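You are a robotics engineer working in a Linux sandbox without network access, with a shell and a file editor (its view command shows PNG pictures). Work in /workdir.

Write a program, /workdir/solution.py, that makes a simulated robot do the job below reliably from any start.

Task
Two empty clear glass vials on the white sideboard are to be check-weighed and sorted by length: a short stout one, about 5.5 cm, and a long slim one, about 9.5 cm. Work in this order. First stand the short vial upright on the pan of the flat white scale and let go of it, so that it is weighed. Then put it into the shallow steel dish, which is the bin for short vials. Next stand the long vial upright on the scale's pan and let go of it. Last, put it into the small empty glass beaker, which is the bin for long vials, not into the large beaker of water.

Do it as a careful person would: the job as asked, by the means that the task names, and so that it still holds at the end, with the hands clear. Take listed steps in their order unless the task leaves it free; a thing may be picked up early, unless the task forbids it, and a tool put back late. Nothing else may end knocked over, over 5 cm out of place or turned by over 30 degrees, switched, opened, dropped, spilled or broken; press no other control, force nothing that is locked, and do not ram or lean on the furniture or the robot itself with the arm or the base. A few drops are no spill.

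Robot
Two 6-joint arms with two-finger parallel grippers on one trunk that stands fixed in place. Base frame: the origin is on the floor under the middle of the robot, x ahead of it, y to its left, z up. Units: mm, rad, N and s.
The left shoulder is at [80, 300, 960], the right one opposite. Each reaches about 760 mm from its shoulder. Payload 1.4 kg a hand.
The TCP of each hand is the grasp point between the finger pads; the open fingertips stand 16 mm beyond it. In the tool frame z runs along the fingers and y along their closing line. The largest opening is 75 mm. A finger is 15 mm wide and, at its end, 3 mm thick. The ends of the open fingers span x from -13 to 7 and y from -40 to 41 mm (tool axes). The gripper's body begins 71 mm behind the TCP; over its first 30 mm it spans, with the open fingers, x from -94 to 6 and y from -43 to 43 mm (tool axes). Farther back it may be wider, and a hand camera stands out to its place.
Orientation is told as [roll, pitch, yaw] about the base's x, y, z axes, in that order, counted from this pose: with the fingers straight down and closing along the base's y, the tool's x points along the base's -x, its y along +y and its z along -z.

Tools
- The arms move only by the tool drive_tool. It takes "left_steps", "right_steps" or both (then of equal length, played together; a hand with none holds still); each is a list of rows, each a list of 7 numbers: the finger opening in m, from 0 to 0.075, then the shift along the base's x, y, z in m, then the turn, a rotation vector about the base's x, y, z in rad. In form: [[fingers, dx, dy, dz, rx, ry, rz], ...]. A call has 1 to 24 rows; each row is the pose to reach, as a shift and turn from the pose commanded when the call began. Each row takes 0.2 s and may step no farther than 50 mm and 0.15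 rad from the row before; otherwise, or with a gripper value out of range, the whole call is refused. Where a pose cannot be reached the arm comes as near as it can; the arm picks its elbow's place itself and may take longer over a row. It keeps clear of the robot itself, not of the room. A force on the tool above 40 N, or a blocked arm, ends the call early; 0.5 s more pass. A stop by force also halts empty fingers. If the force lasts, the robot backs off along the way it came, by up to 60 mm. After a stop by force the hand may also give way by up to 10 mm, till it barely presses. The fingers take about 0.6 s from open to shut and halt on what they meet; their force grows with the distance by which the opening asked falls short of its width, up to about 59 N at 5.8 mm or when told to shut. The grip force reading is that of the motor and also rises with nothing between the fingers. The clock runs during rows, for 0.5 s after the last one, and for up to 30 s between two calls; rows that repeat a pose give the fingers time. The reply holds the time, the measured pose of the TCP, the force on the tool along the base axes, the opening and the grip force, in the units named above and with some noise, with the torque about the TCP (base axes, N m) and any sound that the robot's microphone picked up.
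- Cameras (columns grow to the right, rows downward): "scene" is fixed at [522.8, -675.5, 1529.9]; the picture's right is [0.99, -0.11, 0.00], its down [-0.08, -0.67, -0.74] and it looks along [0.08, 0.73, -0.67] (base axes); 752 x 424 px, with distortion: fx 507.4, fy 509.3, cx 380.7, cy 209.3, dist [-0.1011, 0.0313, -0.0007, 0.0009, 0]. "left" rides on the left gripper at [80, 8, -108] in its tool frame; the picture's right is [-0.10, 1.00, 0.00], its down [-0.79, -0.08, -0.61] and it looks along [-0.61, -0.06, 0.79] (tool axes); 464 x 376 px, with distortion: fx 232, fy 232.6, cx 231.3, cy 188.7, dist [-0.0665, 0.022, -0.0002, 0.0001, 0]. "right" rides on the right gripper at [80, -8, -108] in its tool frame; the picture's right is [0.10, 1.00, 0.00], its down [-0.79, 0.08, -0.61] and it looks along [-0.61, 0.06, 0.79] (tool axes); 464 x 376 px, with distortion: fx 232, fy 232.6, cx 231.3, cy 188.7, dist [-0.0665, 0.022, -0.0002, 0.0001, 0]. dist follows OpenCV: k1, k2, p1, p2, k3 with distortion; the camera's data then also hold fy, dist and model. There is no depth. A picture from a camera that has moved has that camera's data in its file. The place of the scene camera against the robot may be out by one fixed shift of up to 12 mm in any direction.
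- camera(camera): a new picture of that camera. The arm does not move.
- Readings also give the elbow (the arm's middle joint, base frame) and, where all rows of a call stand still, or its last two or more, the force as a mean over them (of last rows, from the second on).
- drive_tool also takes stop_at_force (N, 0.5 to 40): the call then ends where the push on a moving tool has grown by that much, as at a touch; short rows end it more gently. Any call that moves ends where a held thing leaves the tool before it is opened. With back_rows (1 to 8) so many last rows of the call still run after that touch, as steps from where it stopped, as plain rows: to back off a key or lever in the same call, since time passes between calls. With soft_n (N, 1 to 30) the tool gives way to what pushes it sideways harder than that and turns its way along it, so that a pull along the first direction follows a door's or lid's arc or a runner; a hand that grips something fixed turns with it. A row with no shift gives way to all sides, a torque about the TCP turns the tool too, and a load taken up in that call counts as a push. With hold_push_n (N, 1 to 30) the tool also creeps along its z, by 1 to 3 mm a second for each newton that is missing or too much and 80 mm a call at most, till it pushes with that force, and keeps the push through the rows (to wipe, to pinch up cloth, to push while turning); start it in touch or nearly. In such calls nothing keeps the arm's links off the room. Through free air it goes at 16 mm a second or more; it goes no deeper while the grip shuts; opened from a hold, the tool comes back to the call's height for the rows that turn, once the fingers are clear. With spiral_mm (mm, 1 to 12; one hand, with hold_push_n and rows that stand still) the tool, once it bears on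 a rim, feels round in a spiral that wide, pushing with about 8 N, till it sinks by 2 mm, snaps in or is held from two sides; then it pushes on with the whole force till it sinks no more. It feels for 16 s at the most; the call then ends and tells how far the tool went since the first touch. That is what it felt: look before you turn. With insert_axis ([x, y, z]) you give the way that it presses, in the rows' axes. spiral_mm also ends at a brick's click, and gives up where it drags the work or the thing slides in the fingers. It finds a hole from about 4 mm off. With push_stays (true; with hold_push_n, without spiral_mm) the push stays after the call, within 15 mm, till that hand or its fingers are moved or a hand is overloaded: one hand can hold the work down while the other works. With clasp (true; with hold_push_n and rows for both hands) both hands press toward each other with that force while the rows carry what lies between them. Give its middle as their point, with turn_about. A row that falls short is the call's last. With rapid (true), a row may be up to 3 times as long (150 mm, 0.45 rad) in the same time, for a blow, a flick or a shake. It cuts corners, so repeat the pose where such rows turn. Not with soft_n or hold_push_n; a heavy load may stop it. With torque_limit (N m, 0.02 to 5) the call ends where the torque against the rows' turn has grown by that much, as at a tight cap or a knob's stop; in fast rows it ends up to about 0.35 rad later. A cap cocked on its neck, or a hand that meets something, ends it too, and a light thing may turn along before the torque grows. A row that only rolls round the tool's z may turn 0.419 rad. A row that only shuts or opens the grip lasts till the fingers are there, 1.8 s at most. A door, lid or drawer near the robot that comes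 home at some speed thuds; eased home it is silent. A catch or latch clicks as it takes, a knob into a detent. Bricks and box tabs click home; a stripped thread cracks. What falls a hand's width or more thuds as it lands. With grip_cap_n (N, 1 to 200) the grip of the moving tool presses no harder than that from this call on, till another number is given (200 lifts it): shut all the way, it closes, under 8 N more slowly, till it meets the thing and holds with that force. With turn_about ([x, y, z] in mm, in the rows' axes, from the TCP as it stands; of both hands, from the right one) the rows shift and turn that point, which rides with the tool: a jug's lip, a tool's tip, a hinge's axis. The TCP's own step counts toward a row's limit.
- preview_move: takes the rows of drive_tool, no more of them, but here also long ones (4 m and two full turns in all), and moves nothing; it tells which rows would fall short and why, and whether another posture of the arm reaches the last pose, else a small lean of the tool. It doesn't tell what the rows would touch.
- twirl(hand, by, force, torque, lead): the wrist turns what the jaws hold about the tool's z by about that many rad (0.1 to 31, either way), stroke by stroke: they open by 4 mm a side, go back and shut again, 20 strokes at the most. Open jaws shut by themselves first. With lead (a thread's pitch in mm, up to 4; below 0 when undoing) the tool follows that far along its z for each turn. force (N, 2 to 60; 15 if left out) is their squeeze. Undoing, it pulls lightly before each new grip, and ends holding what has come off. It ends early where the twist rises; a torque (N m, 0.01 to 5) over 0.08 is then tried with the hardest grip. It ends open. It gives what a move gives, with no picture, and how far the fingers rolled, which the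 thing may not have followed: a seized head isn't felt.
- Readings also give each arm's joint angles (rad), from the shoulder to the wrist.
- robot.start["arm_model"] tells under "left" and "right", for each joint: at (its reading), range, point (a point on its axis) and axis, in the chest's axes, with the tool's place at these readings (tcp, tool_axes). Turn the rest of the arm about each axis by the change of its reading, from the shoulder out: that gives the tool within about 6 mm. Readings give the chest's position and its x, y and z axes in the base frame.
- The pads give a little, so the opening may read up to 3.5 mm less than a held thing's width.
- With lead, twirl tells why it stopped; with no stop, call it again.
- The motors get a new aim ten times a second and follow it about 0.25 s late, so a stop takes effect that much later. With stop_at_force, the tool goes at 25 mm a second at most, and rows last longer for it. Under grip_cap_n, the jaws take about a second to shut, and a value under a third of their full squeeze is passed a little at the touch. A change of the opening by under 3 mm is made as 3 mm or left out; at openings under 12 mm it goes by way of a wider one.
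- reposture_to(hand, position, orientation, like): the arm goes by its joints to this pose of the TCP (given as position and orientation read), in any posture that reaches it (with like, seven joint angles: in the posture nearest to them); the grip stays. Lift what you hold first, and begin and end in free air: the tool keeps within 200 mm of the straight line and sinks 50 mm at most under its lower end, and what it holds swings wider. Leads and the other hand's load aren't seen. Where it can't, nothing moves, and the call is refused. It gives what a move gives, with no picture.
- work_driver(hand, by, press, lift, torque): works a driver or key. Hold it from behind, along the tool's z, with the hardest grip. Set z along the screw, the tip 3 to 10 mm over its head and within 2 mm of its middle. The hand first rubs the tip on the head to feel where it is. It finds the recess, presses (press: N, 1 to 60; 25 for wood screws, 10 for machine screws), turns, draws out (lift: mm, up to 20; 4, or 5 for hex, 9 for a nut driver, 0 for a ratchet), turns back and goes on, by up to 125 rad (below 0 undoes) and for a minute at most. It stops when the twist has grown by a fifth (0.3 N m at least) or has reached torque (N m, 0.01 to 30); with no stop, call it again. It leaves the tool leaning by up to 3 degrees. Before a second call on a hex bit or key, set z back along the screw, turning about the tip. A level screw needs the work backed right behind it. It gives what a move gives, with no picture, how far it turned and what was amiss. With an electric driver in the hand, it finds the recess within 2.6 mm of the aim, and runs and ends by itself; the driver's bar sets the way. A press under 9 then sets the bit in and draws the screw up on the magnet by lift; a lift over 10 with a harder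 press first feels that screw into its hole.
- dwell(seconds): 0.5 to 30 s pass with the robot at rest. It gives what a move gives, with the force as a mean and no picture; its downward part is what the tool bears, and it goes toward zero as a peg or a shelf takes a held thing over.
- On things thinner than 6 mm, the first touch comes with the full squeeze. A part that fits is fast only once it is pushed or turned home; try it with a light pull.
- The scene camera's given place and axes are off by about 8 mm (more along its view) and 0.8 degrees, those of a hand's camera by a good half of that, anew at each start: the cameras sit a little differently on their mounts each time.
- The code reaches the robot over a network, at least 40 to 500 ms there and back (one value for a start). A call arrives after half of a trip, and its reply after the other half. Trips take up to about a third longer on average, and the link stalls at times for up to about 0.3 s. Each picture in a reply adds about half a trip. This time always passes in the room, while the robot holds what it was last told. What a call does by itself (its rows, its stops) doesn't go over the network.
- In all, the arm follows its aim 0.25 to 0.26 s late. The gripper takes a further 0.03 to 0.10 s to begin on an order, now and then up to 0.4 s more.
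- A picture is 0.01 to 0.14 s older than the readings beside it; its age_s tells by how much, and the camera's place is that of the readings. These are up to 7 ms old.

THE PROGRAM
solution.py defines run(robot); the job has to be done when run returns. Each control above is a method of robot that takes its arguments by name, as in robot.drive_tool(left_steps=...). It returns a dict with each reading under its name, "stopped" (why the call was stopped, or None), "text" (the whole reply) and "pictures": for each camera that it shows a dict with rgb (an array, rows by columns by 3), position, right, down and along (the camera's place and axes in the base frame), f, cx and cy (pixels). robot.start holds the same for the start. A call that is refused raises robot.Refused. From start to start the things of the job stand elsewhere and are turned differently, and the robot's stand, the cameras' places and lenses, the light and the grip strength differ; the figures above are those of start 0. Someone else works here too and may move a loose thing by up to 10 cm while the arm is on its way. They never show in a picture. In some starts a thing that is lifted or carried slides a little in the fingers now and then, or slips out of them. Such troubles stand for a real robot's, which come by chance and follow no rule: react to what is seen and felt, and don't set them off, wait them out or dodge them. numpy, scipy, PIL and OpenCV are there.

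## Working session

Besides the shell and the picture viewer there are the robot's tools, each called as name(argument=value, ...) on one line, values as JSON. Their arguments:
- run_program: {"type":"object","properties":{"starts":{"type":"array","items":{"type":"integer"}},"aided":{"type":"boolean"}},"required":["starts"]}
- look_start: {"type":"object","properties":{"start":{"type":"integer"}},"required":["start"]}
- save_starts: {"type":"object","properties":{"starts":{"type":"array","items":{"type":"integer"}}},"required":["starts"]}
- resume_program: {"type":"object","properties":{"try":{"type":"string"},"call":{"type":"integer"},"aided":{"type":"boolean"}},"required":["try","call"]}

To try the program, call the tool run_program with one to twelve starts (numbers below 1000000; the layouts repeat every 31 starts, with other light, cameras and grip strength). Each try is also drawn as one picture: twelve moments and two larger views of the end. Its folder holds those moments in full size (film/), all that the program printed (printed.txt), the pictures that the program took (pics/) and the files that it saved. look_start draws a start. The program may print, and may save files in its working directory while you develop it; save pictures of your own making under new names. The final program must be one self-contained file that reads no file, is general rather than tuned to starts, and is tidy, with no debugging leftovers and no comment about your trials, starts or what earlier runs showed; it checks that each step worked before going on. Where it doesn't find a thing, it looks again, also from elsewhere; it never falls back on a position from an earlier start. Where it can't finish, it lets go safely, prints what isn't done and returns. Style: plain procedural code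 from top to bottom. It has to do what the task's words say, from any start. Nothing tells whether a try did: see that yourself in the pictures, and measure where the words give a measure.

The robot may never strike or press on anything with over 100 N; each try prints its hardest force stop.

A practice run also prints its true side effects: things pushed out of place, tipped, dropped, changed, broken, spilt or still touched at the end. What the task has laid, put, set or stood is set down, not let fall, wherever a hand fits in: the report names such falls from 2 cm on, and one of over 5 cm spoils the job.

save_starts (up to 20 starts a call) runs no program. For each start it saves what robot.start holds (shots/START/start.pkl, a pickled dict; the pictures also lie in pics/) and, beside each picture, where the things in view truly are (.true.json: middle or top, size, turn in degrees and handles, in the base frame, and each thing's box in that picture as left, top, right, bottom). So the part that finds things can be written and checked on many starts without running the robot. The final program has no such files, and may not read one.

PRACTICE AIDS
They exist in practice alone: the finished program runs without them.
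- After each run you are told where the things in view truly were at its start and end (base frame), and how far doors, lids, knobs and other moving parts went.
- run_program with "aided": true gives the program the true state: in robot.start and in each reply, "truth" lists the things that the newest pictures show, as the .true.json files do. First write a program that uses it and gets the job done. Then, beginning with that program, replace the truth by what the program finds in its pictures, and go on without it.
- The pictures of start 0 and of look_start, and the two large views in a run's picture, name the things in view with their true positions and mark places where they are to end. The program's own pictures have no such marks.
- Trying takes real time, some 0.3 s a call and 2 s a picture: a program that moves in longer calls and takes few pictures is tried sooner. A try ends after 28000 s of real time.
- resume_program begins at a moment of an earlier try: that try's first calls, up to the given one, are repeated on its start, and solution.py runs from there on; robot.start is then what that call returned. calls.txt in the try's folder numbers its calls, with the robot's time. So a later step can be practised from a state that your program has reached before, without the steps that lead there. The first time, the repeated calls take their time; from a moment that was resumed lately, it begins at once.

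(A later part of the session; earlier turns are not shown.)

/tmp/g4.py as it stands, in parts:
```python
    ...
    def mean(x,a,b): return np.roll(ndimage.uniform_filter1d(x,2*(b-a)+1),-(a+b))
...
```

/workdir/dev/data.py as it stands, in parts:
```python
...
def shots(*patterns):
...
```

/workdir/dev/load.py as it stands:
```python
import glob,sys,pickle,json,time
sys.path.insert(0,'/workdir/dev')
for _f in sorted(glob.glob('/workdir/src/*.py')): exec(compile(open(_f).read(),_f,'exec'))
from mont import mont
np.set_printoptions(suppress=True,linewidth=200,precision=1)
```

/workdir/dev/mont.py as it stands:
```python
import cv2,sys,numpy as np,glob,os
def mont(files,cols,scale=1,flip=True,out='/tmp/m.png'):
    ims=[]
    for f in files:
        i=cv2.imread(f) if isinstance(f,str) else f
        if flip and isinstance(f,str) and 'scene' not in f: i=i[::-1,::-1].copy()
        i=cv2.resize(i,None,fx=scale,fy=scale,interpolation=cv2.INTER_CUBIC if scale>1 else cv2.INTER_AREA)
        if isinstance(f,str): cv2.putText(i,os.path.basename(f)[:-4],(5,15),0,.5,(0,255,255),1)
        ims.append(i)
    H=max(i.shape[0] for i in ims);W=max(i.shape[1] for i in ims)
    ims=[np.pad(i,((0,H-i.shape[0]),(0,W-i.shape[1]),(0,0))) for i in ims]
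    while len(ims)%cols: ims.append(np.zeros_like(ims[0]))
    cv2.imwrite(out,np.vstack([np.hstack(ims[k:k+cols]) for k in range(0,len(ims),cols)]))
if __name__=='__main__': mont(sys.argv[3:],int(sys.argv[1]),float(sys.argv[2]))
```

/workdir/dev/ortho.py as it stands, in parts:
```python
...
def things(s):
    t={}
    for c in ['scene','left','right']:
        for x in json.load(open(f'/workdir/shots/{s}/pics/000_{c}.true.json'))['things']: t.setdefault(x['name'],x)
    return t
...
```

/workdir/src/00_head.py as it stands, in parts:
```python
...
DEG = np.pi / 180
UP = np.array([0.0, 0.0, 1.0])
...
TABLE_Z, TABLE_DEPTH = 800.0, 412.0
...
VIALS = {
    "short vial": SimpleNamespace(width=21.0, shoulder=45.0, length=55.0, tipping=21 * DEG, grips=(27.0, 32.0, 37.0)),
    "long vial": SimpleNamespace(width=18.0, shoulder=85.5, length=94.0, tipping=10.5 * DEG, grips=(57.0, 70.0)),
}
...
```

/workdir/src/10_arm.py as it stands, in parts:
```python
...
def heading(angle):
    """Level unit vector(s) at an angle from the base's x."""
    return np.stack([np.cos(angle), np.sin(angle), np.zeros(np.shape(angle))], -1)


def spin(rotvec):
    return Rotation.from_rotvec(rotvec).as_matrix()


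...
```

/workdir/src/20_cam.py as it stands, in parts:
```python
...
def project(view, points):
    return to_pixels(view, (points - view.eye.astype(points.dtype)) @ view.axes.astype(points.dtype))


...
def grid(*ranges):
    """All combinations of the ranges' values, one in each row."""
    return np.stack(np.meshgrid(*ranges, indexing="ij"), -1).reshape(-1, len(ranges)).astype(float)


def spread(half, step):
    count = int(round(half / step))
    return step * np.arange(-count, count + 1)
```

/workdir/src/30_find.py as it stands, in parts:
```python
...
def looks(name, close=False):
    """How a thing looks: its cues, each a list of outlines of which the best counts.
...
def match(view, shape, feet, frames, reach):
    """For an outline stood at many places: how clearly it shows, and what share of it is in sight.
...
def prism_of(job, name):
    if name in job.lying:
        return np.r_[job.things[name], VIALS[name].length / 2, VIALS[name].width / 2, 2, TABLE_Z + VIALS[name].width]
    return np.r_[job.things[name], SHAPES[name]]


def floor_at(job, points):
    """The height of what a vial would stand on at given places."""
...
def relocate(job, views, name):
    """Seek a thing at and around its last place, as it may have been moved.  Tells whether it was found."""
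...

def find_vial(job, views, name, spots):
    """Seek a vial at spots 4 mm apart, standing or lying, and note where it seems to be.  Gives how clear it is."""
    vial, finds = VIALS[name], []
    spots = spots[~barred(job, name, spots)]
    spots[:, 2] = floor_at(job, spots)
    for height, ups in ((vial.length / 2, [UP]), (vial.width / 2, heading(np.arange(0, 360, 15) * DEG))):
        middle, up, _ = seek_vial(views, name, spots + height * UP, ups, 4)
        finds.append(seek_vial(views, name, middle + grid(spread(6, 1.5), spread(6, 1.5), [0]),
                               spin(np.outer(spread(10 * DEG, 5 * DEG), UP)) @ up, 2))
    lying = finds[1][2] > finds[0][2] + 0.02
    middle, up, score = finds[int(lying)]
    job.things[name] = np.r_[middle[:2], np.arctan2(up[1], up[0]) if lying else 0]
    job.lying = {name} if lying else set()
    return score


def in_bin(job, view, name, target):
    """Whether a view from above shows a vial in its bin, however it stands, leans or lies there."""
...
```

```bash
cd /workdir && cat src/40_plan.py; cat dev/topple.py dev/data.py dev/show.py
```

```text
# ---------------------------------------------------------------- planning

def prisms(job, skip=()):
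    """What stands in the room, in rows of x, y, yaw, half length, half width, rounding, top, hollow."""
    rows = [[job.front + TABLE_DEPTH / 2, 0, 0, TABLE_DEPTH / 2, 2000, 0, TABLE_Z, 0],
            [job.front + TABLE_DEPTH + 505, 0, 0, 500, 2000, 0, 3000, 0]]
    for name in job.things:
        if name not in skip:
            rows.append([*prism_of(job, name), name == "dish"])
            if name in VIALS:
                rows[-1][6] += foot_of(job, name)[2] - TABLE_Z
    return np.array(rows, float)


def outline_gap(points, prism):
    """Level distance from points to a prism's outline, below 0 inside."""
    x, y, yaw, half_length, half_width, rounding = prism[:6]
    dx, dy = points[..., 0] - x, points[..., 1] - y
    along = abs(dx * np.cos(yaw) + dy * np.sin(yaw)) - half_length
    across = abs(dy * np.cos(yaw) - dx * np.sin(yaw)) - half_width
    return (np.hypot(np.maximum(along, 0), np.maximum(across, 0))
            + np.minimum(np.maximum(along, across), 0) - rounding)


def clearance(positions, axes, spheres, room):
    """The least distance from spheres that ride on the tool to the room, for each pose."""
    points = np.float32(positions[..., None, :] + spheres[..., :3] @ np.swapaxes(axes, -1, -2))
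    least = np.inf
    for prism in np.float32(room):
        level, above = outline_gap(points, prism), points[..., 2] - prism[6]
        if prism[7]:
            level = abs(level + 1.5) - 1.5
        gap = np.hypot(np.maximum(level, 0), np.maximum(above, 0)) + np.minimum(np.maximum(level, above), 0)
        least = np.minimum(least, (gap - spheres[..., 3]).min(-1))
    return least


def hand_spheres(hand, opening):
    """The fingers, the gripper's body and the camera as spheres (x, y, z, radius) in the tool's axes."""
    finger = np.array([[0, 2, 9, 7], [-5, 4, -12, 12], [-10, 6, -35, 17], [-15, 8, -58, 21]]) + [0, opening / 2, 0, 0]
    body = [[-20, -20, -88, 28], [-20, 20, -88, 28], [-43, 0, -130, 36], [-43, 0, -175, 44]]
    camera = [[88, 8 * SIDE[hand], -118, 18], [55, 6 * SIDE[hand], -120, 10], [20, 3 * SIDE[hand], -120, 12]]
    return np.vstack([finger, finger * [1, -1, 1, 1], body, camera])


def upright_in_tool(pitch):
    return np.stack([-np.sin(pitch), np.zeros(np.shape(pitch)), -np.cos(pitch)], -1)


def vial_spheres(held):
    heights = np.linspace(8, VIALS[held.name].length - 8, 5)
    return np.c_[held.foot + heights[:, None] * upright_in_tool(held.pitch), np.full(5, 14.0)]


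def strain(gap, reach):
    """A cost that grows as a pose runs short of room or of reach; over IMPOSSIBLE where it has none."""
    return ((np.maximum(20 - gap, 0) / 5) ** 2 + (np.maximum(32 - reach, 0) / 7) ** 2
            + (np.maximum(10 - reach, 0) / 2) ** 2 + IMPOSSIBLE * (np.maximum(3 - gap, 0) + np.maximum(2 - reach, 0)))


def other_hand(job, hand):
    """A prism round the other hand."""
    position, axes = true_pose(job, OTHER[hand])
    yaw = np.arctan2(axes[1, 1], axes[0, 1]) - np.pi / 2
    return [*(position - 130 * heading(yaw))[:2], yaw, 100, 0, 55, position[2] + 250, 0]


def pose_strain(job, hand, positions, axes, opening, skip=()):
    gap = clearance(positions, axes, hand_spheres(hand, opening), prisms(job, skip))
    return strain(gap, solve(job, hand, positions, axes)[1])


def pulled_in(job, hand, position, axes, margin=10):
    """The pose, drawn toward the shoulder until it is well in reach."""
    inward = -heading(bearing(arm_foot(hand), position))
    for _ in range(40):
        if solve(job, hand, position, axes)[1] > margin:
            break
        position = position + 4 * inward
    return position, axes


def moving_spheres(job, hand):
    arm = job.arms[hand]
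    spheres = hand_spheres(hand, arm.held.width if arm.held else arm.opening)
    return np.vstack([spheres, vial_spheres(arm.held)]) if arm.held else spheres


def lost_hold(job, hand):
    """Whether a vial that the hand should hold has left its fingers."""
    held = job.arms[hand].held
    return bool(held) and job.reading[hand + "_grip_width"] < VIALS[held.name].width - 5


def travel(job, hand, goal, step=40.0):
    """Go to a pose by the lowest way that leaves room, then tell whether the tool got there."""
    start, spheres = true_pose(job, hand), moving_spheres(job, hand)
    room = np.vstack([prisms(job), other_hand(job, hand)])
    lowest, routes = min(start[0][2], goal[0][2]), []
    for level in np.arange(lowest, max(lowest + 1, 1080), 20):
        for back in (0, 40):
            vias = [pulled_in(job, hand, np.r_[position[:2], max(level, position[2])]
                              - back * heading(bearing(arm_foot(hand), position)), axes)
                    for position, axes in (start, goal)]
            routes.append([via for via, end in zip(vias, (start, goal))
                           if np.linalg.norm(via[0] - end[0]) > 8] + [goal])

    def cost(route):
        positions, axes = between([start] + route, 10)
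        reach = solve(job, hand, positions, axes)[1]
        gap = clearance(positions, axes, spheres, room)
        return (np.maximum(24 - gap, 0) ** 2 / 20 + 20 * np.maximum(3 - reach, 0) + 1).sum()

    for _ in range(3):
        if move(job, hand, min(routes, key=cost), step) or lost_hold(job, hand):
            break
        start = true_pose(job, hand)
    return np.linalg.norm(true_pose(job, hand)[0] - goal[0]) < 25 and not lost_hold(job, hand)


def viewpoint(job, hand, point, yaw, distance, slope):
    """A free pose near the wished one that looks down on a point, with no clutter before or behind it."""
    options = grid(distance + np.arange(0, 261, 20), slope + spread(12 * DEG, 4 * DEG),
                   yaw + spread(40 * DEG, 8 * DEG), np.array([17, 22, 27]) * DEG)
    far, down, facing, below = options.T
    axes = tool_axes(CAMERA_LEVEL - down + below, facing)
    eyes = point + far[:, None] * (np.sin(down)[:, None] * UP - np.cos(down)[:, None] * heading(facing))
    positions = eyes - axes @ [80, 8 * SIDE[hand], -108]
    gaps = clearance(positions, axes, moving_spheres(job, hand), np.vstack([prisms(job), other_hand(job, hand)]))
    cost = strain(gaps - 10, solve(job, hand, positions, axes)[1])
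    cost += (((options - [distance, slope, yaw, 22 * DEG]) / [50, 8 * DEG, 15 * DEG, 6 * DEG]) ** 2).sum(1)
    sight_lines = point + (spread(200, 25)[:, None, None] / far[:, None]) * (point - eyes)
    for name in job.things.keys() & CLUTTER:
        prism = prism_of(job, name)
        gap = np.hypot(np.maximum(outline_gap(sight_lines, prism), 0), np.maximum(sight_lines[..., 2] - prism[6], 0))
        cost += (np.maximum(30 - gap.min(0), 0) / 13) ** 2
    return positions[cost.argmin()], axes[cost.argmin()]


def raised_pose(hand, inward, radius, height, pitch):
    """A pose high up in front of the shoulder, swung toward the other arm by an angle."""
    yaw = -SIDE[hand] * inward
    return arm_foot(hand) + radius * heading(yaw) + height * UP, tool_axes(pitch, yaw)


def stances(job, hand, target, name):
    """Ways to stand a hand by a vial's foot at a target, in rows of x, y, z, lean, yaw, opening and cost."""
    x, y, yaw = job.things[target]
    offsets, slack, leans, drops, openings = np.zeros((1, 2)), 1, [0], [0], [NARROW_OPEN, WIDE_OPEN]
    if target == "scale":
        centre, offsets, slack = np.r_[x, y, PAN_Z] + PAN_AHEAD * heading(yaw), grid(spread(36, 18), spread(40, 20)), 22
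        leans = np.array([0, -0.25, -0.5]) * VIALS[name].tipping
    elif target == "dish":
        centre, offsets, slack = np.r_[x, y, DISH_FLOOR_Z], grid(spread(36, 18), spread(16, 16)), 18
        leans = np.array([0, -5, -10]) * DEG
    elif target == "beaker":
        centre, leans, drops, openings = np.r_[x, y, BEAKER_FLOOR_Z], np.arange(-8, 21, 4) * DEG, range(0, 31, 3), [34]
    else:
        centre = foot_of(job, name)
    rows = []
    for spot, lean, drop, veer, opening in grid(range(len(offsets)), leans, drops, spread(40 * DEG, 10 * DEG), openings):
        offset = offsets[int(spot)]
        foot = centre + offset[0] * heading(yaw) + offset[1] * heading(yaw + np.pi / 2) + drop * UP
        facing = bearing(arm_foot(hand), foot) + veer
        if target == "beaker":
            foot = foot + (30 - drop / 2) * np.tan(lean) * heading(facing)
        cost = (offset @ offset / slack ** 2 + (lean / ((2 if target == "scale" else 5) * DEG)) ** 2 + (drop / 5) ** 2
                + (veer / (25 * DEG)) ** 2 + (opening < WIDE_OPEN) * (1 if target == name else -0.5))
        rows.append([*foot, lean, facing, opening, cost])
    return np.array(rows)


def stance_pose(stance, pitch, foot_in_tool):
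    axes = tool_axes(pitch + stance[..., 3], stance[..., 4])
    return stance[..., :3] - (axes @ foot_in_tool[..., None])[..., 0], axes


def way_up(stance):
    """The direction of a vial's axis in a stance."""
    return np.cos(stance[..., 3:4]) * UP - np.sin(stance[..., 3:4]) * heading(stance[..., 4])


def way_back(stance):
    """From a vial to where the open hand stands clear of it and sees it between the fingers."""
    return -STAND_OFF * heading(stance[..., 4]) + LIFT * UP


def way_out(stance, target):
    """From a stance to where the vial hangs clear above its target."""
    rise = LIFT + (BEAKER_RIM_Z - stance[..., 2:3] if target == "beaker" else 0)
    return rise * way_up(stance)


def stance_costs(job, hand, target, name, pitches, feet_in_tool):
    """The stances at a target, and what each costs for each of the ways to hold the vial."""
    table = stances(job, hand, target, name)
    costs = np.zeros((len(table), len(pitches)))
    for opening in np.unique(table[:, 5]):
        rows = table[:, 5] == opening
        stance = table[rows, None]
        position, axes = stance_pose(stance, pitches, feet_in_tool)
        shifts, skip = [0, way_out(stance, target)], [name, "beaker"]
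        if target != "beaker":
            shifts, skip = shifts + [way_back(stance) / 2, way_back(stance)], [name]
        costs[rows] = stance[..., 6] + np.max(
            [pose_strain(job, hand, position + shift, axes, opening, skip) for shift in shifts], 0)
        if target == "beaker":
            costs[rows] += IMPOSSIBLE * np.maximum(BEAKER_RIM_Z + 9.5 - position[..., 2], 0)
    return table, costs


def holds(name):
    """The ways to hold a vial: the tool's pitches, the vial's foot in the tool's axes and how ill each is liked."""
    grips = VIALS[name].grips
    pitches, heights = grid(np.arange(38, 71, 4) * DEG, grips).T
    liking = ((pitches / DEG - 44) / 14) ** 2 + (heights - grips[0]) / 4
    return pitches, -heights[:, None] * upright_in_tool(pitches), liking


def onward_costs(job, name, target):
    """A function that tells, for stances at a target, how hard it is to go on from there to the vial's bin."""
    if target != "scale":
        return lambda table: np.zeros(len(table))
    pitches, feet, _ = holds(name)
    costs = {}
    for hand in HANDS:
        table, taking = stance_costs(job, hand, target, name, pitches, feet)
        total = (taking + stance_costs(job, hand, dict(STEPS)[name], name, pitches, feet)[1].min(0)).min(1)
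        for stance, cost in zip(table, total):
            costs[tuple(stance[:2])] = min(cost, costs.get(tuple(stance[:2]), np.inf))
    spots, values = np.array(list(costs)), np.array(list(costs.values()))
    return lambda table: values[np.linalg.norm(table[:, None, :2] - spots, axis=2).argmin(1)]


def plan_transfer(job, name, target, hands, onward):
    """The hand, stance, pitch and grip height that best suit both taking a vial and its target."""
    pitches, feet, liking = holds(name)
    plans = []
    for hand in hands:
        table, taking = stance_costs(job, hand, name, name, pitches, feet)
        there, setting = stance_costs(job, hand, target, name, pitches, feet)
        total = taking.min(0) + (setting + onward(there)[:, None]).min(0) + liking
        best = total.argmin()
        plans.append(SimpleNamespace(cost=total[best], name=name, hand=hand, pitch=pitches[best], foot=feet[best],
                                     stance=table[taking[:, best].argmin()]))
    return min(plans, key=lambda plan: plan.cost)


def plan_setting(job, held, target, onward):
    """The best stance at a target for a vial as it sits in the fingers, and its cost."""
    table, costs = stance_costs(job, held.hand, target, held.name, np.array([held.pitch]), held.foot[None])
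    best = (costs[:, 0] + np.minimum(onward(table), 30)).argmin()
    return table[best], costs[best, 0]


def lying_grips(name, upending):
    """Ways to take a lying vial, in rows of the tool's yaw from the vial's, its pitch, the grip's height and cost.

    Only a hand that leans over the vial's neck can turn it upright.
    """
    vial = VIALS[name]
    if upending:
        table = grid([0], np.arange(-46, -21, 4) * DEG, vial.grips)
        return np.c_[table, (table[:, 2] - vial.grips[0]) / 4]
    askew, about, pitches, shares = grid(spread(50 * DEG, 10 * DEG), [0, np.pi], np.arange(-16, 65, 4) * DEG,
                                         [0.25, 0.4, 0.55, 0.7, 0.85]).T
    return np.c_[askew + about, pitches, shares * vial.shoulder,
                 (askew / (9 * DEG)) ** 2 + (pitches / (30 * DEG)) ** 2 + (8 * (shares - 0.55)) ** 2]


def lying_pose(job, name, place, grip):
    """The tool's pose(s) with the fingertips on the floor on both sides of a lying vial."""
    position = place * [1, 1, 0] + (grip[..., 2:3] - VIALS[name].length / 2) * heading(place[..., 2])
    return (position + (floor_at(job, place)[..., None] + 14) * UP,
            tool_axes(grip[..., 1], place[..., 2] + grip[..., 0]))


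def lying_costs(job, hand, name, places, grips):
    """What it costs a hand to be at a lying vial, for each of many places and ways to take it."""
    position, axes = lying_pose(job, name, places[:, None], grips)
    spheres, room = hand_spheres(hand, ASTRIDE), prisms(job, [name])
    spheres[spheres[:, 2] > -20, 3] -= 10
    return grips[:, 3] + np.max([strain(clearance(position + rise * UP, axes, spheres, room),
                                        solve(job, hand, position + rise * UP, axes)[1]) for rise in (0, 40)], 0)


def upending_costs(job, hand, name, places):
    """The same for taking it so that it can be stood on the scale."""
    grips = lying_grips(name, True)
    upright = grips[:, 1] + np.pi / 2
    setting = stance_costs(job, hand, "scale", name, upright, -grips[:, 2:3] * upright_in_tool(upright))[1].min(0)
    return lying_costs(job, hand, name, places, grips) + setting / 2


def plan_laying(job, hand, name, grip):
    """The tool's pose that lays a vial on a free place near the front edge, from where it can be upended."""
    half = VIALS[name].length / 2
    places = grid(job.front + np.arange(30, 111, 20), spread(480, 30), np.arange(0, 360, 15) * DEG)
    free = places[:, 0] - half * abs(np.cos(places[:, 2])) > job.front + 20
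    for other in job.things.keys() - {name}:
        free &= outline_gap(places, prism_of(job, other)) > half + 15
    places = places[free]
    costs = lying_costs(job, hand, name, places, grip[None])[:, 0]
    costs += np.min([upending_costs(job, each, name, places).min(1) for each in HANDS], 0)
    return lying_pose(job, name, places[costs.argmin()], grip)
# practice only: make the first try of some transfers lose the vial, to exercise the rescue
_hover, _done = hover, set()
def hover(job, held, target, onward):
    rng = np.random.default_rng(int(abs(job.front * 1e6)) % 99991 + len(_done))
    if (held.name, target) in _done or (held.name, target) not in _WHICH: return _hover(job, held, target, onward)
    _done.add((held.name, target)); hand = held.hand
    stance, _ = plan_setting(job, held, target, onward)
    goal, gaxes = stance_pose(stance, held.pitch, held.foot); goal = goal + way_out(stance, target)
    p, axes = true_pose(job, hand); share = rng.uniform(0.0, 0.55)
    q = p + share * (goal - p); q[2] = p[2] + 22
    a = rng.uniform(0, 2 * np.pi)
    for sign in (1, -1):
        turned = spin(sign * 32 * DEG * heading(a)) @ axes
        if clearance(q, turned, hand_spheres(hand, 60), prisms(job)) > 8 and solve(job, hand, q, turned)[1] > 3: break
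    else: turned = spin(-32 * DEG * -axes[:, 1] * -1) @ axes
    travel(job, hand, (q, turned), 20)
    set_fingers(job, hand, 70); set_fingers(job, hand, 70)
    p, axes = true_pose(job, hand); move(job, hand, [(p + 30 * UP, axes)], 15); set_fingers(job, hand, 0, 3)
    return None
_WHICH = set(STEPS)
_EXTRA = []
# shots(pattern): every camera call of dbg runs, with calibrated job snapshot, truth and caller chain
exec(open('/workdir/dev/load.py').read())
import copy,os
TN={'short vial':'short glass vial','long vial':'slim glass vial','dish':'steel dish','beaker':'small beaker','scale':'kitchen scale','large beaker':'large beaker','cleaner':'ultrasonic cleaner'}
def shots(*patterns):
  for pattern in patterns:
    for d in sorted(glob.glob('/workdir/runs/'+pattern)):
        P=pickle.load(open(d+'/log.pkl','rb')); T={t['name']:t for t in P['start'].get('truth') or []}; reading=P['start']; k=0
        L=P['log']; cal=[e['job'] for e in L if e['name']=='note' and e['fn']=='calibrate'][-1]
        stock=[e['job'] for e in L if e['name']=='note' and e['fn']=='plan_transfer'][0]
        first={}
        for e in L:
            if e['name']!='note':
                for t in e['out'].get('truth') or []: first.setdefault(t['name'],t)
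        T={**first,**T}
        for i,e in enumerate(L):
            if e['name']=='note': continue
            k+=1; o=e['out']; T.update({t['name']:t for t in o.get('truth') or []})
            if e['name']!='camera': reading=o; continue
            fns=[s.split(':')[0] for s in e['stack'][:-1]]
            j=copy.deepcopy(e['job']); j['things'].pop('large beaker',0); stock['things'].pop('large beaker',0); job=SimpleNamespace(reading=reading,**{'lying':set(),'missed':[],**j})
            if 'take_stock' in fns:
                job.things=dict(stock['things']); job.front=stock['front']
                for h in HANDS: job.arms[h].offsets=cal['arms'][h].offsets; job.arms[h].mount=cal['arms'][h].mount
            hand=e['kw']['camera']
            nxt=[]
            for x in L[i+1:]:
                if x['name']!='note': break
                nxt.append(x)
            s=SimpleNamespace(run=d.split('/')[-1].replace('_start','_'),k=k,fns=fns,job=job,hand=hand,T=dict(T),notes=nxt,picture=o['pictures'][hand])
            s.view=lambda s=s: make_view(s.job,s.hand,s.picture)
            s.true=lambda n,s=s: np.r_[s.T[TN[n]]['centre'][:2],s.T[TN[n]].get('yaw',0)*DEG]
            held=[a.held for a in job.arms.values() if a.held]; s.held=held[0] if held else None
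            yield s
# usage: show.py COLS SCALE rundir:k ...   (k = call index as in trace.py)
import pickle,sys,cv2
sys.path.insert(0,'/workdir/dev')
from mont import mont
ims=[];C={}
for a in sys.argv[3:]:
    d,ks=a.split(':')
    if d not in C: C={d:[e for e in pickle.load(open('/workdir/runs/'+d+'/log.pkl','rb'))['log'] if e['name']!='note']}
    for k in ks.split(','):
        e=C[d][int(k)-1]; c=e['kw']['camera']; i=e['out']['pictures'][c]['rgb'][...,::-1]
        i=(i[::-1,::-1] if c!='scene' else i).copy(); cv2.putText(i,d.split('start')[1]+':'+k+c[0],(5,15),0,.5,(0,255,255),1); ims.append(i)
mont(ims,int(sys.argv[1]),float(sys.argv[2]))
```

```bash
cd /workdir && cat > /tmp/a.py <<'E'
exec(open('/workdir/dev/data.py').read())
for s in shots('013_start*'):
    if any(f in s.fns for f in('examine','is_at')) or s.fns[-1]=='transfer' or 'transfer' in s.fns[:1]: print(s.run,s.k,s.hand,'/'.join(s.fns),[(n['fn']) for n in s.notes][:4])
E
python3 /tmp/a.py | cut -c1-150 | head -80
```

```text
013_44 20 left transfer/spot/look_down_on ['search', 'search', 'pin_down', 'search']
013_44 22 left transfer/spot/look_down_on ['search', 'search', 'pin_down', 'search']
013_44 24 left transfer/take ['sight']
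013_44 26 left transfer/take ['sight', 'settle']
013_44 28 left transfer/take/close_on ['measure_shoulder']
013_44 30 left transfer/update_grip ['measure_shoulder', 'update_grip', 'plan_setting']
013_44 39 left transfer/spot/look_down_on ['search', 'search', 'pin_down', 'search']
013_44 41 left transfer/examine/look_down_on []
013_44 43 left transfer/examine/look_down_on ['find_vial', 'examine', 'plan_transfer']
013_44 45 left transfer/take ['sight']
013_44 47 left transfer/take ['sight', 'settle']
013_44 49 left transfer/take/close_on ['measure_shoulder']
013_44 51 left transfer/update_grip ['measure_shoulder', 'update_grip', 'plan_setting']
013_44 54 right transfer/set_down/hover/hover []
013_44 55 left transfer/set_down/hover/hover/update_grip ['measure_shoulder', 'update_grip', 'measure_lean', 'update_lean']
013_44 63 right transfer/set_down ['measure_lean']
013_44 67 left transfer/is_at ['sight', 'is_at', 'transfer', 'plan_transfer']
013_44 70 left transfer/spot/look_down_on ['search', 'search', 'pin_down', 'search']
013_44 72 left transfer/spot/look_down_on ['search', 'search', 'pin_down', 'search']
013_44 74 left transfer/take ['sight']
013_44 76 left transfer/take ['sight']
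013_44 80 left transfer/take/close_on ['measure_shoulder']
013_44 82 left transfer/update_grip ['measure_shoulder', 'update_grip', 'plan_setting']
013_44 92 left transfer/spot/look_down_on ['search', 'search', 'pin_down', 'search']
013_44 93 left transfer ['search', 'search', 'pin_down', 'search']
013_44 96 right transfer/spot/look_down_on ['search', 'search', 'pin_down', 'search']
013_44 98 right transfer/spot/look_down_on ['search', 'search', 'pin_down', 'search']
013_44 105 right transfer/stand_up/close_on ['measure_shoulder']
013_44 117 right transfer/spot/look_down_on ['search', 'search', 'pin_down', 'search']
013_44 119 right transfer/examine/look_down_on []
013_44 121 right transfer/examine/look_down_on ['find_vial', 'examine', 'plan_transfer']
013_44 123 right transfer/take ['sight']
013_44 125 right transfer/take ['sight', 'settle']
013_44 127 right transfer/take/close_on ['measure_shoulder']
013_44 129 right transfer/update_grip ['measure_shoulder', 'update_grip', 'plan_setting']
013_44 139 right transfer/spot/look_down_on ['search', 'search', 'pin_down', 'search']
013_44 141 right transfer/examine/look_down_on []
013_44 143 right transfer/examine/look_down_on ['find_vial', 'examine']
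013_44 151 right transfer/stand_up/close_on ['measure_shoulder']
013_44 162 right transfer/spot/look_down_on ['search', 'search', 'pin_down', 'search']
013_44 164 right transfer/examine/look_down_on []
013_44 166 right transfer/examine/look_down_on ['find_vial']
013_44 168 right transfer/examine/look_down_on []
013_44 170 right transfer/examine/look_down_on ['find_vial']
013_44 172 right transfer/examine/look_down_on []
013_44 174 right transfer/examine/look_down_on ['find_vial', 'examine']
013_44 187 right transfer/spot/look_down_on ['search', 'search', 'pin_down', 'search']
013_44 189 right transfer/examine/look_down_on []
013_44 191 right transfer/examine/look_down_on ['find_vial', 'examine']
013_44 202 right transfer/spot/look_down_on ['search', 'search', 'pin_down', 'search']
013_44 204 right transfer/examine/look_down_on []
013_44 206 right transfer/examine/look_down_on ['find_vial', 'examine']
013_44 214 right transfer/stand_up/close_on ['measure_shoulder']
013_44 219 left transfer/stand_up/set_down/hover/hover []
013_44 220 right transfer/stand_up/set_down/hover/hover/update_grip ['measure_shoulder', 'update_grip', 'measure_lean', 'update_lean']
013_44 227 left transfer/stand_up/set_down ['measure_lean']
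013_44 233 right transfer/spot/look_down_on ['search', 'search', 'pin_down', 'search']
013_44 235 right transfer/examine/look_down_on []
013_44 237 right transfer/examine/look_down_on ['find_vial', 'examine', 'plan_transfer']
013_44 239 right transfer/take ['sight']
013_44 241 right transfer/take ['sight', 'settle']
013_44 243 right transfer/take/close_on ['measure_shoulder']
013_44 245 right transfer/update_grip ['measure_shoulder', 'update_grip', 'plan_setting']
013_44 248 left transfer/set_down/hover/hover []
013_44 249 right transfer/set_down/hover/hover/update_grip ['measure_shoulder', 'update_grip', 'measure_lean', 'update_lean']
013_44 255 left transfer/set_down ['measure_lean']
013_44 259 right transfer/is_at ['sight', 'is_at', 'transfer', 'plan_transfer']
013_44 262 right transfer/spot/look_down_on ['search', 'search', 'pin_down', 'search']
013_44 264 right transfer/spot/look_down_on ['search', 'search', 'pin_down', 'search']
013_44 266 right transfer/take ['sight']
013_44 268 right transfer/take ['sight', 'settle']
013_44 270 right transfer/take/close_on ['measure_shoulder']
013_44 272 right transfer/update_grip ['measure_shoulder', 'update_grip', 'plan_setting']
013_44 281 right transfer/spot/look_down_on ['search', 'search', 'pin_down', 'search']
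013_44 282 right transfer ['search', 'search', 'pin_down', 'search']
013_44 284 right transfer/examine/look_down_on []
013_44 286 right transfer/examine/look_down_on ['find_vial', 'examine']
013_44 294 right transfer/stand_up/close_on ['measure_shoulder']
013_44 305 right transfer/spot/look_down_on ['search', 'search', 'pin_down', 'search']
013_44 306 right transfer ['search', 'search', 'pin_down', 'search']
```

```bash
cd /workdir && python3 dev/show.py 2 1.5 013_start44:93,166 013_start51:154,202 && cat /tmp/l2.py; cat src/20_cam.py
```

```text
exec(open('/workdir/dev/data.py').read())
def seek_vial(views,name,middles,ups,step):
    best=(None,None,-np.inf)
    for up in ups:
        scores=np.array([clarity(v,name,middles-VIALS[name].length/2*up,step,up=up) for v in views])
        total=scores[:,0].sum(0)/(0.7*scores[:,1].sum(0)+0.3*len(views))
        if total.max()>best[2]: best=(middles[total.argmax()],up,total.max())
    return best
if __name__=='__main__':
  R={}
  for s in shots('012_*','011_*'):
    if s.fns[-1]!='look_down_on' or s.held: continue
    for t,name in (('beaker','long vial'),('dish','short vial')):
        if not any(e['fn']=='relocate' and e['args'][-1]==t for e in s.notes): continue
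        v=s.view(); relocate(s.job,[v],t); c=s.job.things[t]; inside=np.linalg.norm((s.true(name)-s.true(t))[:2])<40
        if t=='beaker':
            ups=np.c_[grid(*[spread(.36,.09)]*2),np.ones(81)]; ups=ups[np.linalg.norm(ups[:,:2],axis=1)<.41]; ups/=np.linalg.norm(ups,axis=1)[:,None]
            r=seek_vial([v],name,np.r_[c[:2],850]+grid(spread(14,2),spread(14,2),[0]),ups,2)
        else:
            r=seek_vial([v],name,np.r_[c[:2],831.5]+grid(spread(46,2),spread(30,2),[0])@spin(c[2]*UP).T,[UP],2)
        R.setdefault((t,inside),[]).append(r[2])
  for k,x in R.items(): print(k,np.round(np.sort(x),2).tolist())
  V=[s for s in shots('009_start9') if s.k in(68,70,72)]; views=[s.view() for s in V]
  for vs in ([0],[1],[2],[1,2],[0,1,2]):
    vv=[views[i] for i in vs]; g=grid(594+spread(60,3),-7+spread(60,3),[0])
    a=seek_vial(vv,'short vial',g+[0,0,828.5],heading(np.arange(24)*15*DEG),3); b=seek_vial(vv,'short vial',g+[0,0,845.5],[UP],3); c=seek_vial(vv,'short vial',g+[0,0,828.5],[-a[1]],3)
    print(vs,a[0],np.arctan2(a[1][1],a[1][0])/DEG,'%.2f upright %.2f reversed %.2f'%(a[2],b[2],c[2]))
# ---------------------------------------------------------------- pictures

def blur(image, sigma):
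    return cv2.GaussianBlur(image, (0, 0), sigma)


def grain(light):
    """How plain an image is, edges aside; and its edges as vectors at twice their angle, at most 1 long."""
    down, across = np.gradient(light)
    xx, xy, yy = (blur(product, 1.2) for product in (across * across, across * down, down * down))
    least = np.sqrt(np.maximum((xx + yy) / 2 - np.hypot((xx - yy) / 2, xy), 0))
    return -least, np.array([xx - yy, 2 * xy]) / (xx + yy + 0.02 ** 2)


def free_of_hands(job, view):
    """A map that is 1 wherever neither of the dark grippers hides the room."""
    dark = view.light < np.percentile(view.light, 65) - 0.62
    _, parts = cv2.connectedComponents(cv2.morphologyEx(dark.astype(np.uint8), cv2.MORPH_OPEN, np.ones((3, 3))))
    other = OTHER[view.arm.hand]
    position, axes = true_pose(job, other)
    marks = project(view, position + hand_spheres(other, job.reading[other + "_grip_width"])[:, :3] @ axes.T)
    labels = np.r_[parts[-25:, 190:275].ravel(), sample(np.float32(parts), marks.round())]
    hands = cv2.morphologyEx(np.isin(parts, labels[labels > 0]).astype(np.uint8), cv2.MORPH_CLOSE, np.ones((5, 5)))
    return 1 - cv2.dilate(hands, np.ones((5, 5))).astype(np.float32)


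def make_view(job, hand, picture):
    """A hand camera's picture as maps that depend little on the light, with the pose it was taken in."""
    logs = np.log(blur(picture["rgb"].astype(np.float32), 0.6) + 8)
    light, redness = logs.mean(2), blur(logs[..., 0] - logs[..., 1], 0.8)
    left, _, right = np.linalg.svd(np.array([picture["right"], picture["down"], picture["along"]], float).T)
    position, axes = read_pose(job, hand)
    plainness, edges = grain(light)
    view = placed(SimpleNamespace(
        arm=job.arms[hand], picture=picture, joints=read_joints(job, hand), light=light, plainness=plainness,
        edges=edges, redness=redness, greenness=-redness, warmth=logs[..., 0] - logs[..., 2],
        lens_position=(np.array(picture["position"]) - position) @ axes, lens_axes=axes.T @ left @ right),
        job.arms[hand].offsets)
    view.free = free_of_hands(job, view)
    return view


def look(job, hand):
    return make_view(job, hand, job.robot.camera(camera=hand)["pictures"][hand])


def placed(view, offsets):
    """The view with its camera where it truly is, given the offsets of the arm's joints."""
    position, axes = corrected_pose(view.arm, view.joints, offsets)
    eye = position + axes @ (view.lens_position + view.arm.mount)
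    return SimpleNamespace(**{**vars(view), "eye": eye, "axes": axes @ view.lens_axes})


def to_pixels(view, rays):
    """Pixels of directions in the camera's axes; far outside the picture for what it cannot see."""
    picture = view.picture
    depth = np.maximum(rays[..., 2], 1e-3)
    x, y = np.clip(rays[..., 0] / depth, -2, 2), np.clip(rays[..., 1] / depth, -2, 2)
    square = np.minimum(x * x + y * y, 2)
    bend = 1 + square * (picture["dist"][0] + square * picture["dist"][1])
    return np.stack([picture["f"] * bend * x + picture["cx"], picture["fy"] * bend * y + picture["cy"]], -1)


def project(view, points):
    return to_pixels(view, (points - view.eye.astype(points.dtype)) @ view.axes.astype(points.dtype))


def sample(image, pixels):
    """An image's values at pixels of any array shape; zero outside of it."""
    flat = np.asarray(pixels, np.float32).reshape(-1, 2)
    padded = np.resize(flat, (len(flat) // 1000 + 1, 1000, 2))
    return cv2.remap(image, padded, None, cv2.INTER_LINEAR).ravel()[:len(flat)].reshape(pixels.shape[:-1])


def grid(*ranges):
    """All combinations of the ranges' values, one in each row."""
    return np.stack(np.meshgrid(*ranges, indexing="ij"), -1).reshape(-1, len(ranges)).astype(float)


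def spread(half, step):
    count = int(round(half / step))
    return step * np.arange(-count, count + 1)
```

View /tmp/m.png

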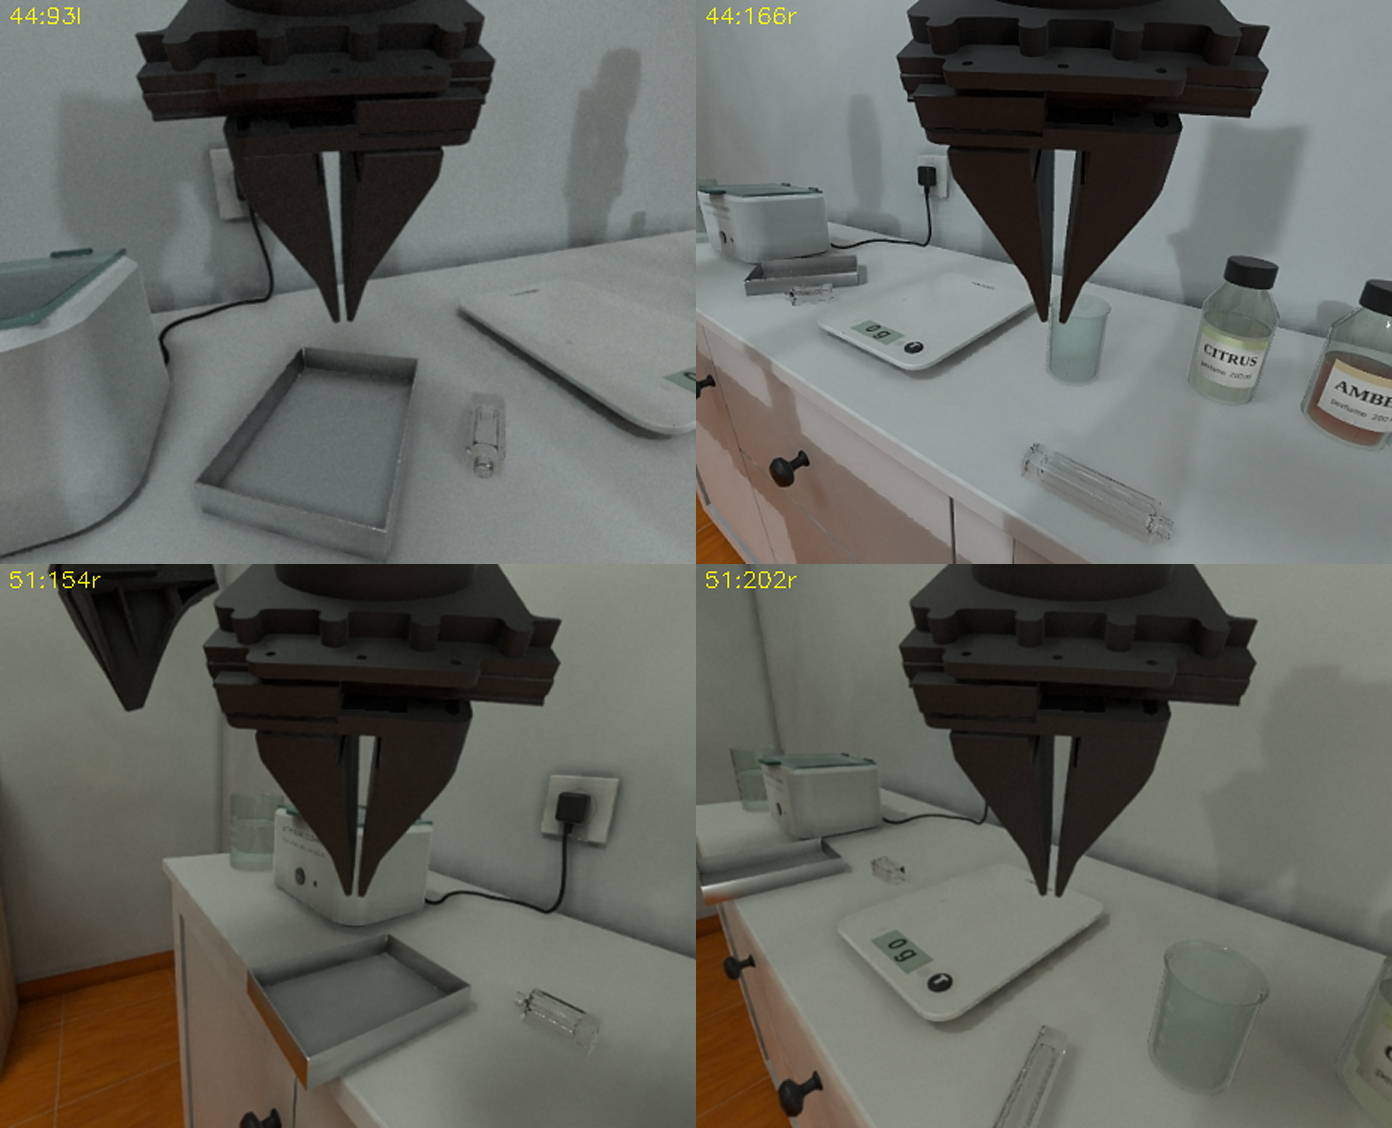

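```bash
cd /workdir
cat > /tmp/b.py <<'E'
exec(open('/workdir/dev/data.py').read())
import time
def cues(view,name,feet,step,up):
    thing, rays = looks(name, close=step <= 2), feet - view.eye
    side = np.cross(up, rays); side /= np.linalg.norm(side, axis=1, keepdims=True)
    frames = np.float32(np.stack([np.cross(side, up), side, np.tile(up, (len(feet), 1))], 1))
    reach = np.float32(np.maximum(1.3, view.picture["f"] * max(1.4, 0.7 * step) / np.linalg.norm(rays, axis=1)))
    return np.array([np.max([match(view, shape, np.float32(feet), frames, reach) for shape in cue], 0) for cue in thing.cues])
def breakdown(views,name,middle,up):
    L=VIALS[name].length
    feet=middle-L/2*up+np.array([0,-.6,.6])[:,None]*L*up
    c=np.sum([cues(v,name,feet,2,up) for v in views],0)
    return c[:,0]/(0.7*c[:,1]+0.3*len(views))
if __name__=='__main__':
  prev=None
  for s in shots('013_start*'):
    n=[x for x in s.notes if x['fn']=='find_vial']
    if n:
        name=[a for a in n[0]['args'] if isinstance(a,str) and 'vial' in a][0]
        views=[prev.view(),s.view()] if 'examine' in s.fns else [s.view()]
        j=n[0]['job']; p=j['things'][name]; lying=name in j['lying']
        up=heading(p[2]) if lying else UP
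        mid=np.r_[p[:2],floor_at(s.job,p)+(VIALS[name].width if lying else VIALS[name].length)/2]
        b=breakdown(views,name,mid,up)
        print(s.run,s.k,name[:5],'lying' if lying else 'up   ','err %4.0f'%np.linalg.norm((p-s.true(name))[:2]),'%.2f'%b[:,0].mean(),b[:,0].round(2),'shifted',b[:,1:].mean(0).round(2))
    prev=s
E
python3 /tmp/b.py
```

```text
013_44 43 short up    err    5 0.30 [0.3 0.4 0.1] shifted [-0.  0.]
013_44 93 short lying err  137 0.37 [0.6 0.4 0.1] shifted [0.2 0.1]
013_44 121 long  up    err    1 0.43 [0.4 0.6 0.3] shifted [-0.   0.2]
013_44 143 long  lying err    4 0.28 [0.3 0.5 0. ] shifted [-0. -0.]
013_44 166 long  up    err  141 0.33 [0.3 0.3 0.3] shifted [0.1 0.1]
013_44 170 long  lying err    2 0.35 [0.6 0.4 0.1] shifted [0. 0.]
013_44 174 long  lying err    4 0.36 [0.5 0.4 0.2] shifted [0.1 0.1]
013_44 191 long  lying err    4 0.33 [0.4 0.4 0.2] shifted [0.1 0.1]
013_44 206 long  lying err    1 0.32 [0.4 0.4 0.2] shifted [0.1 0.1]
013_44 237 long  up    err    7 0.37 [0.5 0.6 0.1] shifted [0.1 0.1]
013_44 286 long  lying err    5 0.24 [ 0.4  0.3 -0. ] shifted [0.  0.1]
013_44 310 long  lying err    1 0.35 [0.5 0.3 0.2] shifted [0.  0.1]
013_44 326 long  lying err    1 0.32 [0.4 0.4 0.2] shifted [0.1 0.1]
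013_44 342 long  lying err    3 0.29 [0.5 0.4 0. ] shifted [0.  0.1]
013_44 358 long  lying err    0 0.32 [0.5 0.3 0.2] shifted [0.1 0.1]
013_44 390 long  up    err    7 0.37 [0.4 0.6 0.1] shifted [0.1 0.1]
013_51 43 short lying err    5 0.33 [0.4 0.4 0.2] shifted [ 0. -0.]
013_51 47 short lying err    5 0.28 [0.3 0.4 0.1] shifted [ 0. -0.]
013_51 73 short lying err    4 0.31 [0.5 0.4 0. ] shifted [0.  0.1]
013_51 106 short up    err    5 0.40 [0.4 0.5 0.3] shifted [0.1 0. ]
013_51 154 short lying err  132 0.28 [0.3 0.3 0.2] shifted [-0.  -0.1]
013_51 181 long  up    err    2 0.50 [0.6 0.5 0.4] shifted [0.  0.2]
013_51 202 long  lying err  162 0.24 [0.3 0.3 0.1] shifted [0.1 0.2]
013_51 206 long  lying err  155 0.13 [0.2 0.1 0.1] shifted [0.1 0.1]
013_51 225 long  lying err    2 0.29 [0.3 0.5 0. ] shifted [0.1 0. ]
013_51 250 long  lying err    3 0.36 [0.5 0.3 0.3] shifted [0.1 0.1]
013_51 280 long  up    err    3 0.41 [0.3 0.6 0.4] shifted [0.  0.1]
013_51 330 long  lying err  148 0.22 [0.3 0.2 0.1] shifted [0.1 0.1]
```

```bash
cd /workdir && python3 - <<'E'
import re
p='src/30_find.py'; s=open(p).read()
s=s.replace('''def find_vial(job, views, name, spots):
    """Seek a vial at spots 4 mm apart, standing or lying, and note where it seems to be.  Gives how clear it is."""
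    vial, finds = VIALS[name], []
''','''def without_others(job, view, name):
    """A view with the sides of all other things blanked out, as their edges may pass for those of a vial."""
    free, ways = view.free.copy(), heading((np.arange(0, 361, 15) + 7) * DEG)
    for other in job.things.keys() - {name}:
        x, y, yaw, half_length, half_width, rounding, top = prism_of(job, other)
        ring = [x, y, 0] + (np.sign(ways) * [half_length, half_width, 0] + rounding * ways) @ spin(yaw * UP).T
        low, high = (project(view, ring + height * UP) for height in (TABLE_Z, top))
        for side in np.stack([low[:-1], low[1:], high[1:], high[:-1]], 1):
            cv2.fillConvexPoly(free, np.int32(side), 0)
    return SimpleNamespace(**{**vars(view), "free": free})


def find_vial(job, views, name, spots):
    """Seek a vial at spots 4 mm apart, standing or lying, and note where it seems to be.  Gives how clear it is."""
    vial, views, finds = VIALS[name], [without_others(job, view, name) for view in views], []
''')
open(p,'w').write(s)
E
cat > /tmp/c.py <<'E'
exec(open('/workdir/dev/data.py').read())
from mont import mont
prev=None; ims=[]
for s in shots('013_start*'):
    n=[x for x in s.notes if x['fn']=='find_vial']
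    if n:
        name=[a for a in n[0]['args'] if isinstance(a,str) and 'vial' in a][0]
        views=[prev.view(),s.view()] if 'examine' in s.fns else [s.view()]
        if 'examine' in s.fns:
            last=s.job.things[name]*[1,1,0]; sc=find_vial(s.job,views,name,last + grid(spread(120, 4), spread(120, 4), [0]))
        else:
            relocate(s.job,views,'dish'); x,y,yaw=s.job.things['dish']
            sc=find_vial(s.job,views,name,[x, y, 0] + grid(spread(60, 4), spread(40, 4), [0]) @ spin(yaw * UP).T); last=s.job.things['dish']
        p=s.job.things[name]
        print(s.run,s.k,name[:5],'lying' if s.job.lying else 'up   ','err %4.0f'%np.linalg.norm((p-s.true(name))[:2]),'%.2f'%sc,'from last %.0f'%np.linalg.norm((last-s.true(name))[:2]))
        if (s.run,s.k) in(('013_44',93),('013_44',166),('013_51',154),('013_51',202),('013_51',330),('013_51',206)):
            v=without_others(s.job,views[-1],name); ims.append((s.picture['rgb'][...,::-1]*(0.5+0.9*v.free[...,None])).clip(0,255).astype(np.uint8)[::-1,::-1])
    prev=s
mont(ims,3,1.0)
E
cd dev && python3 /tmp/c.py 2>&1 || (cd .. && PYTHONPATH=dev python3 /tmp/c.py)
```

```text
013_44 43 short up    err    3 0.27 from last 22
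013_44 93 short lying err  132 0.28 from last 98
013_44 121 long  up    err    1 0.43 from last 8
013_44 143 long  lying err    3 0.29 from last 40
013_44 166 long  up    err  141 0.33 from last 25
013_44 170 long  lying err    2 0.35 from last 141
013_44 174 long  lying err    4 0.36 from last 2
013_44 191 long  lying err    4 0.33 from last 4
013_44 206 long  lying err    1 0.32 from last 4
013_44 237 long  up    err    6 0.36 from last 6
013_44 286 long  lying err    5 0.23 from last 45
013_44 310 long  lying err    1 0.35 from last 6
013_44 326 long  lying err    1 0.32 from last 1
013_44 342 long  lying err    3 0.29 from last 3
013_44 358 long  lying err    0 0.32 from last 10
013_44 390 long  up    err    6 0.37 from last 6
013_51 43 short lying err    5 0.32 from last 71
013_51 47 short lying err    5 0.28 from last 5
013_51 73 short lying err    4 0.31 from last 6
013_51 106 short up    err    7 0.43 from last 4
013_51 154 short lying err  209 0.24 from last 144
013_51 181 long  up    err    2 0.48 from last 9
013_51 202 long  lying err    9 0.22 from last 47
013_51 206 long  lying err  169 0.13 from last 162
013_51 225 long  lying err    2 0.29 from last 5
013_51 250 long  lying err    3 0.36 from last 7
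013_51 280 long  up    err    3 0.39 from last 5
013_51 330 long  lying err  146 0.16 from last 104
```

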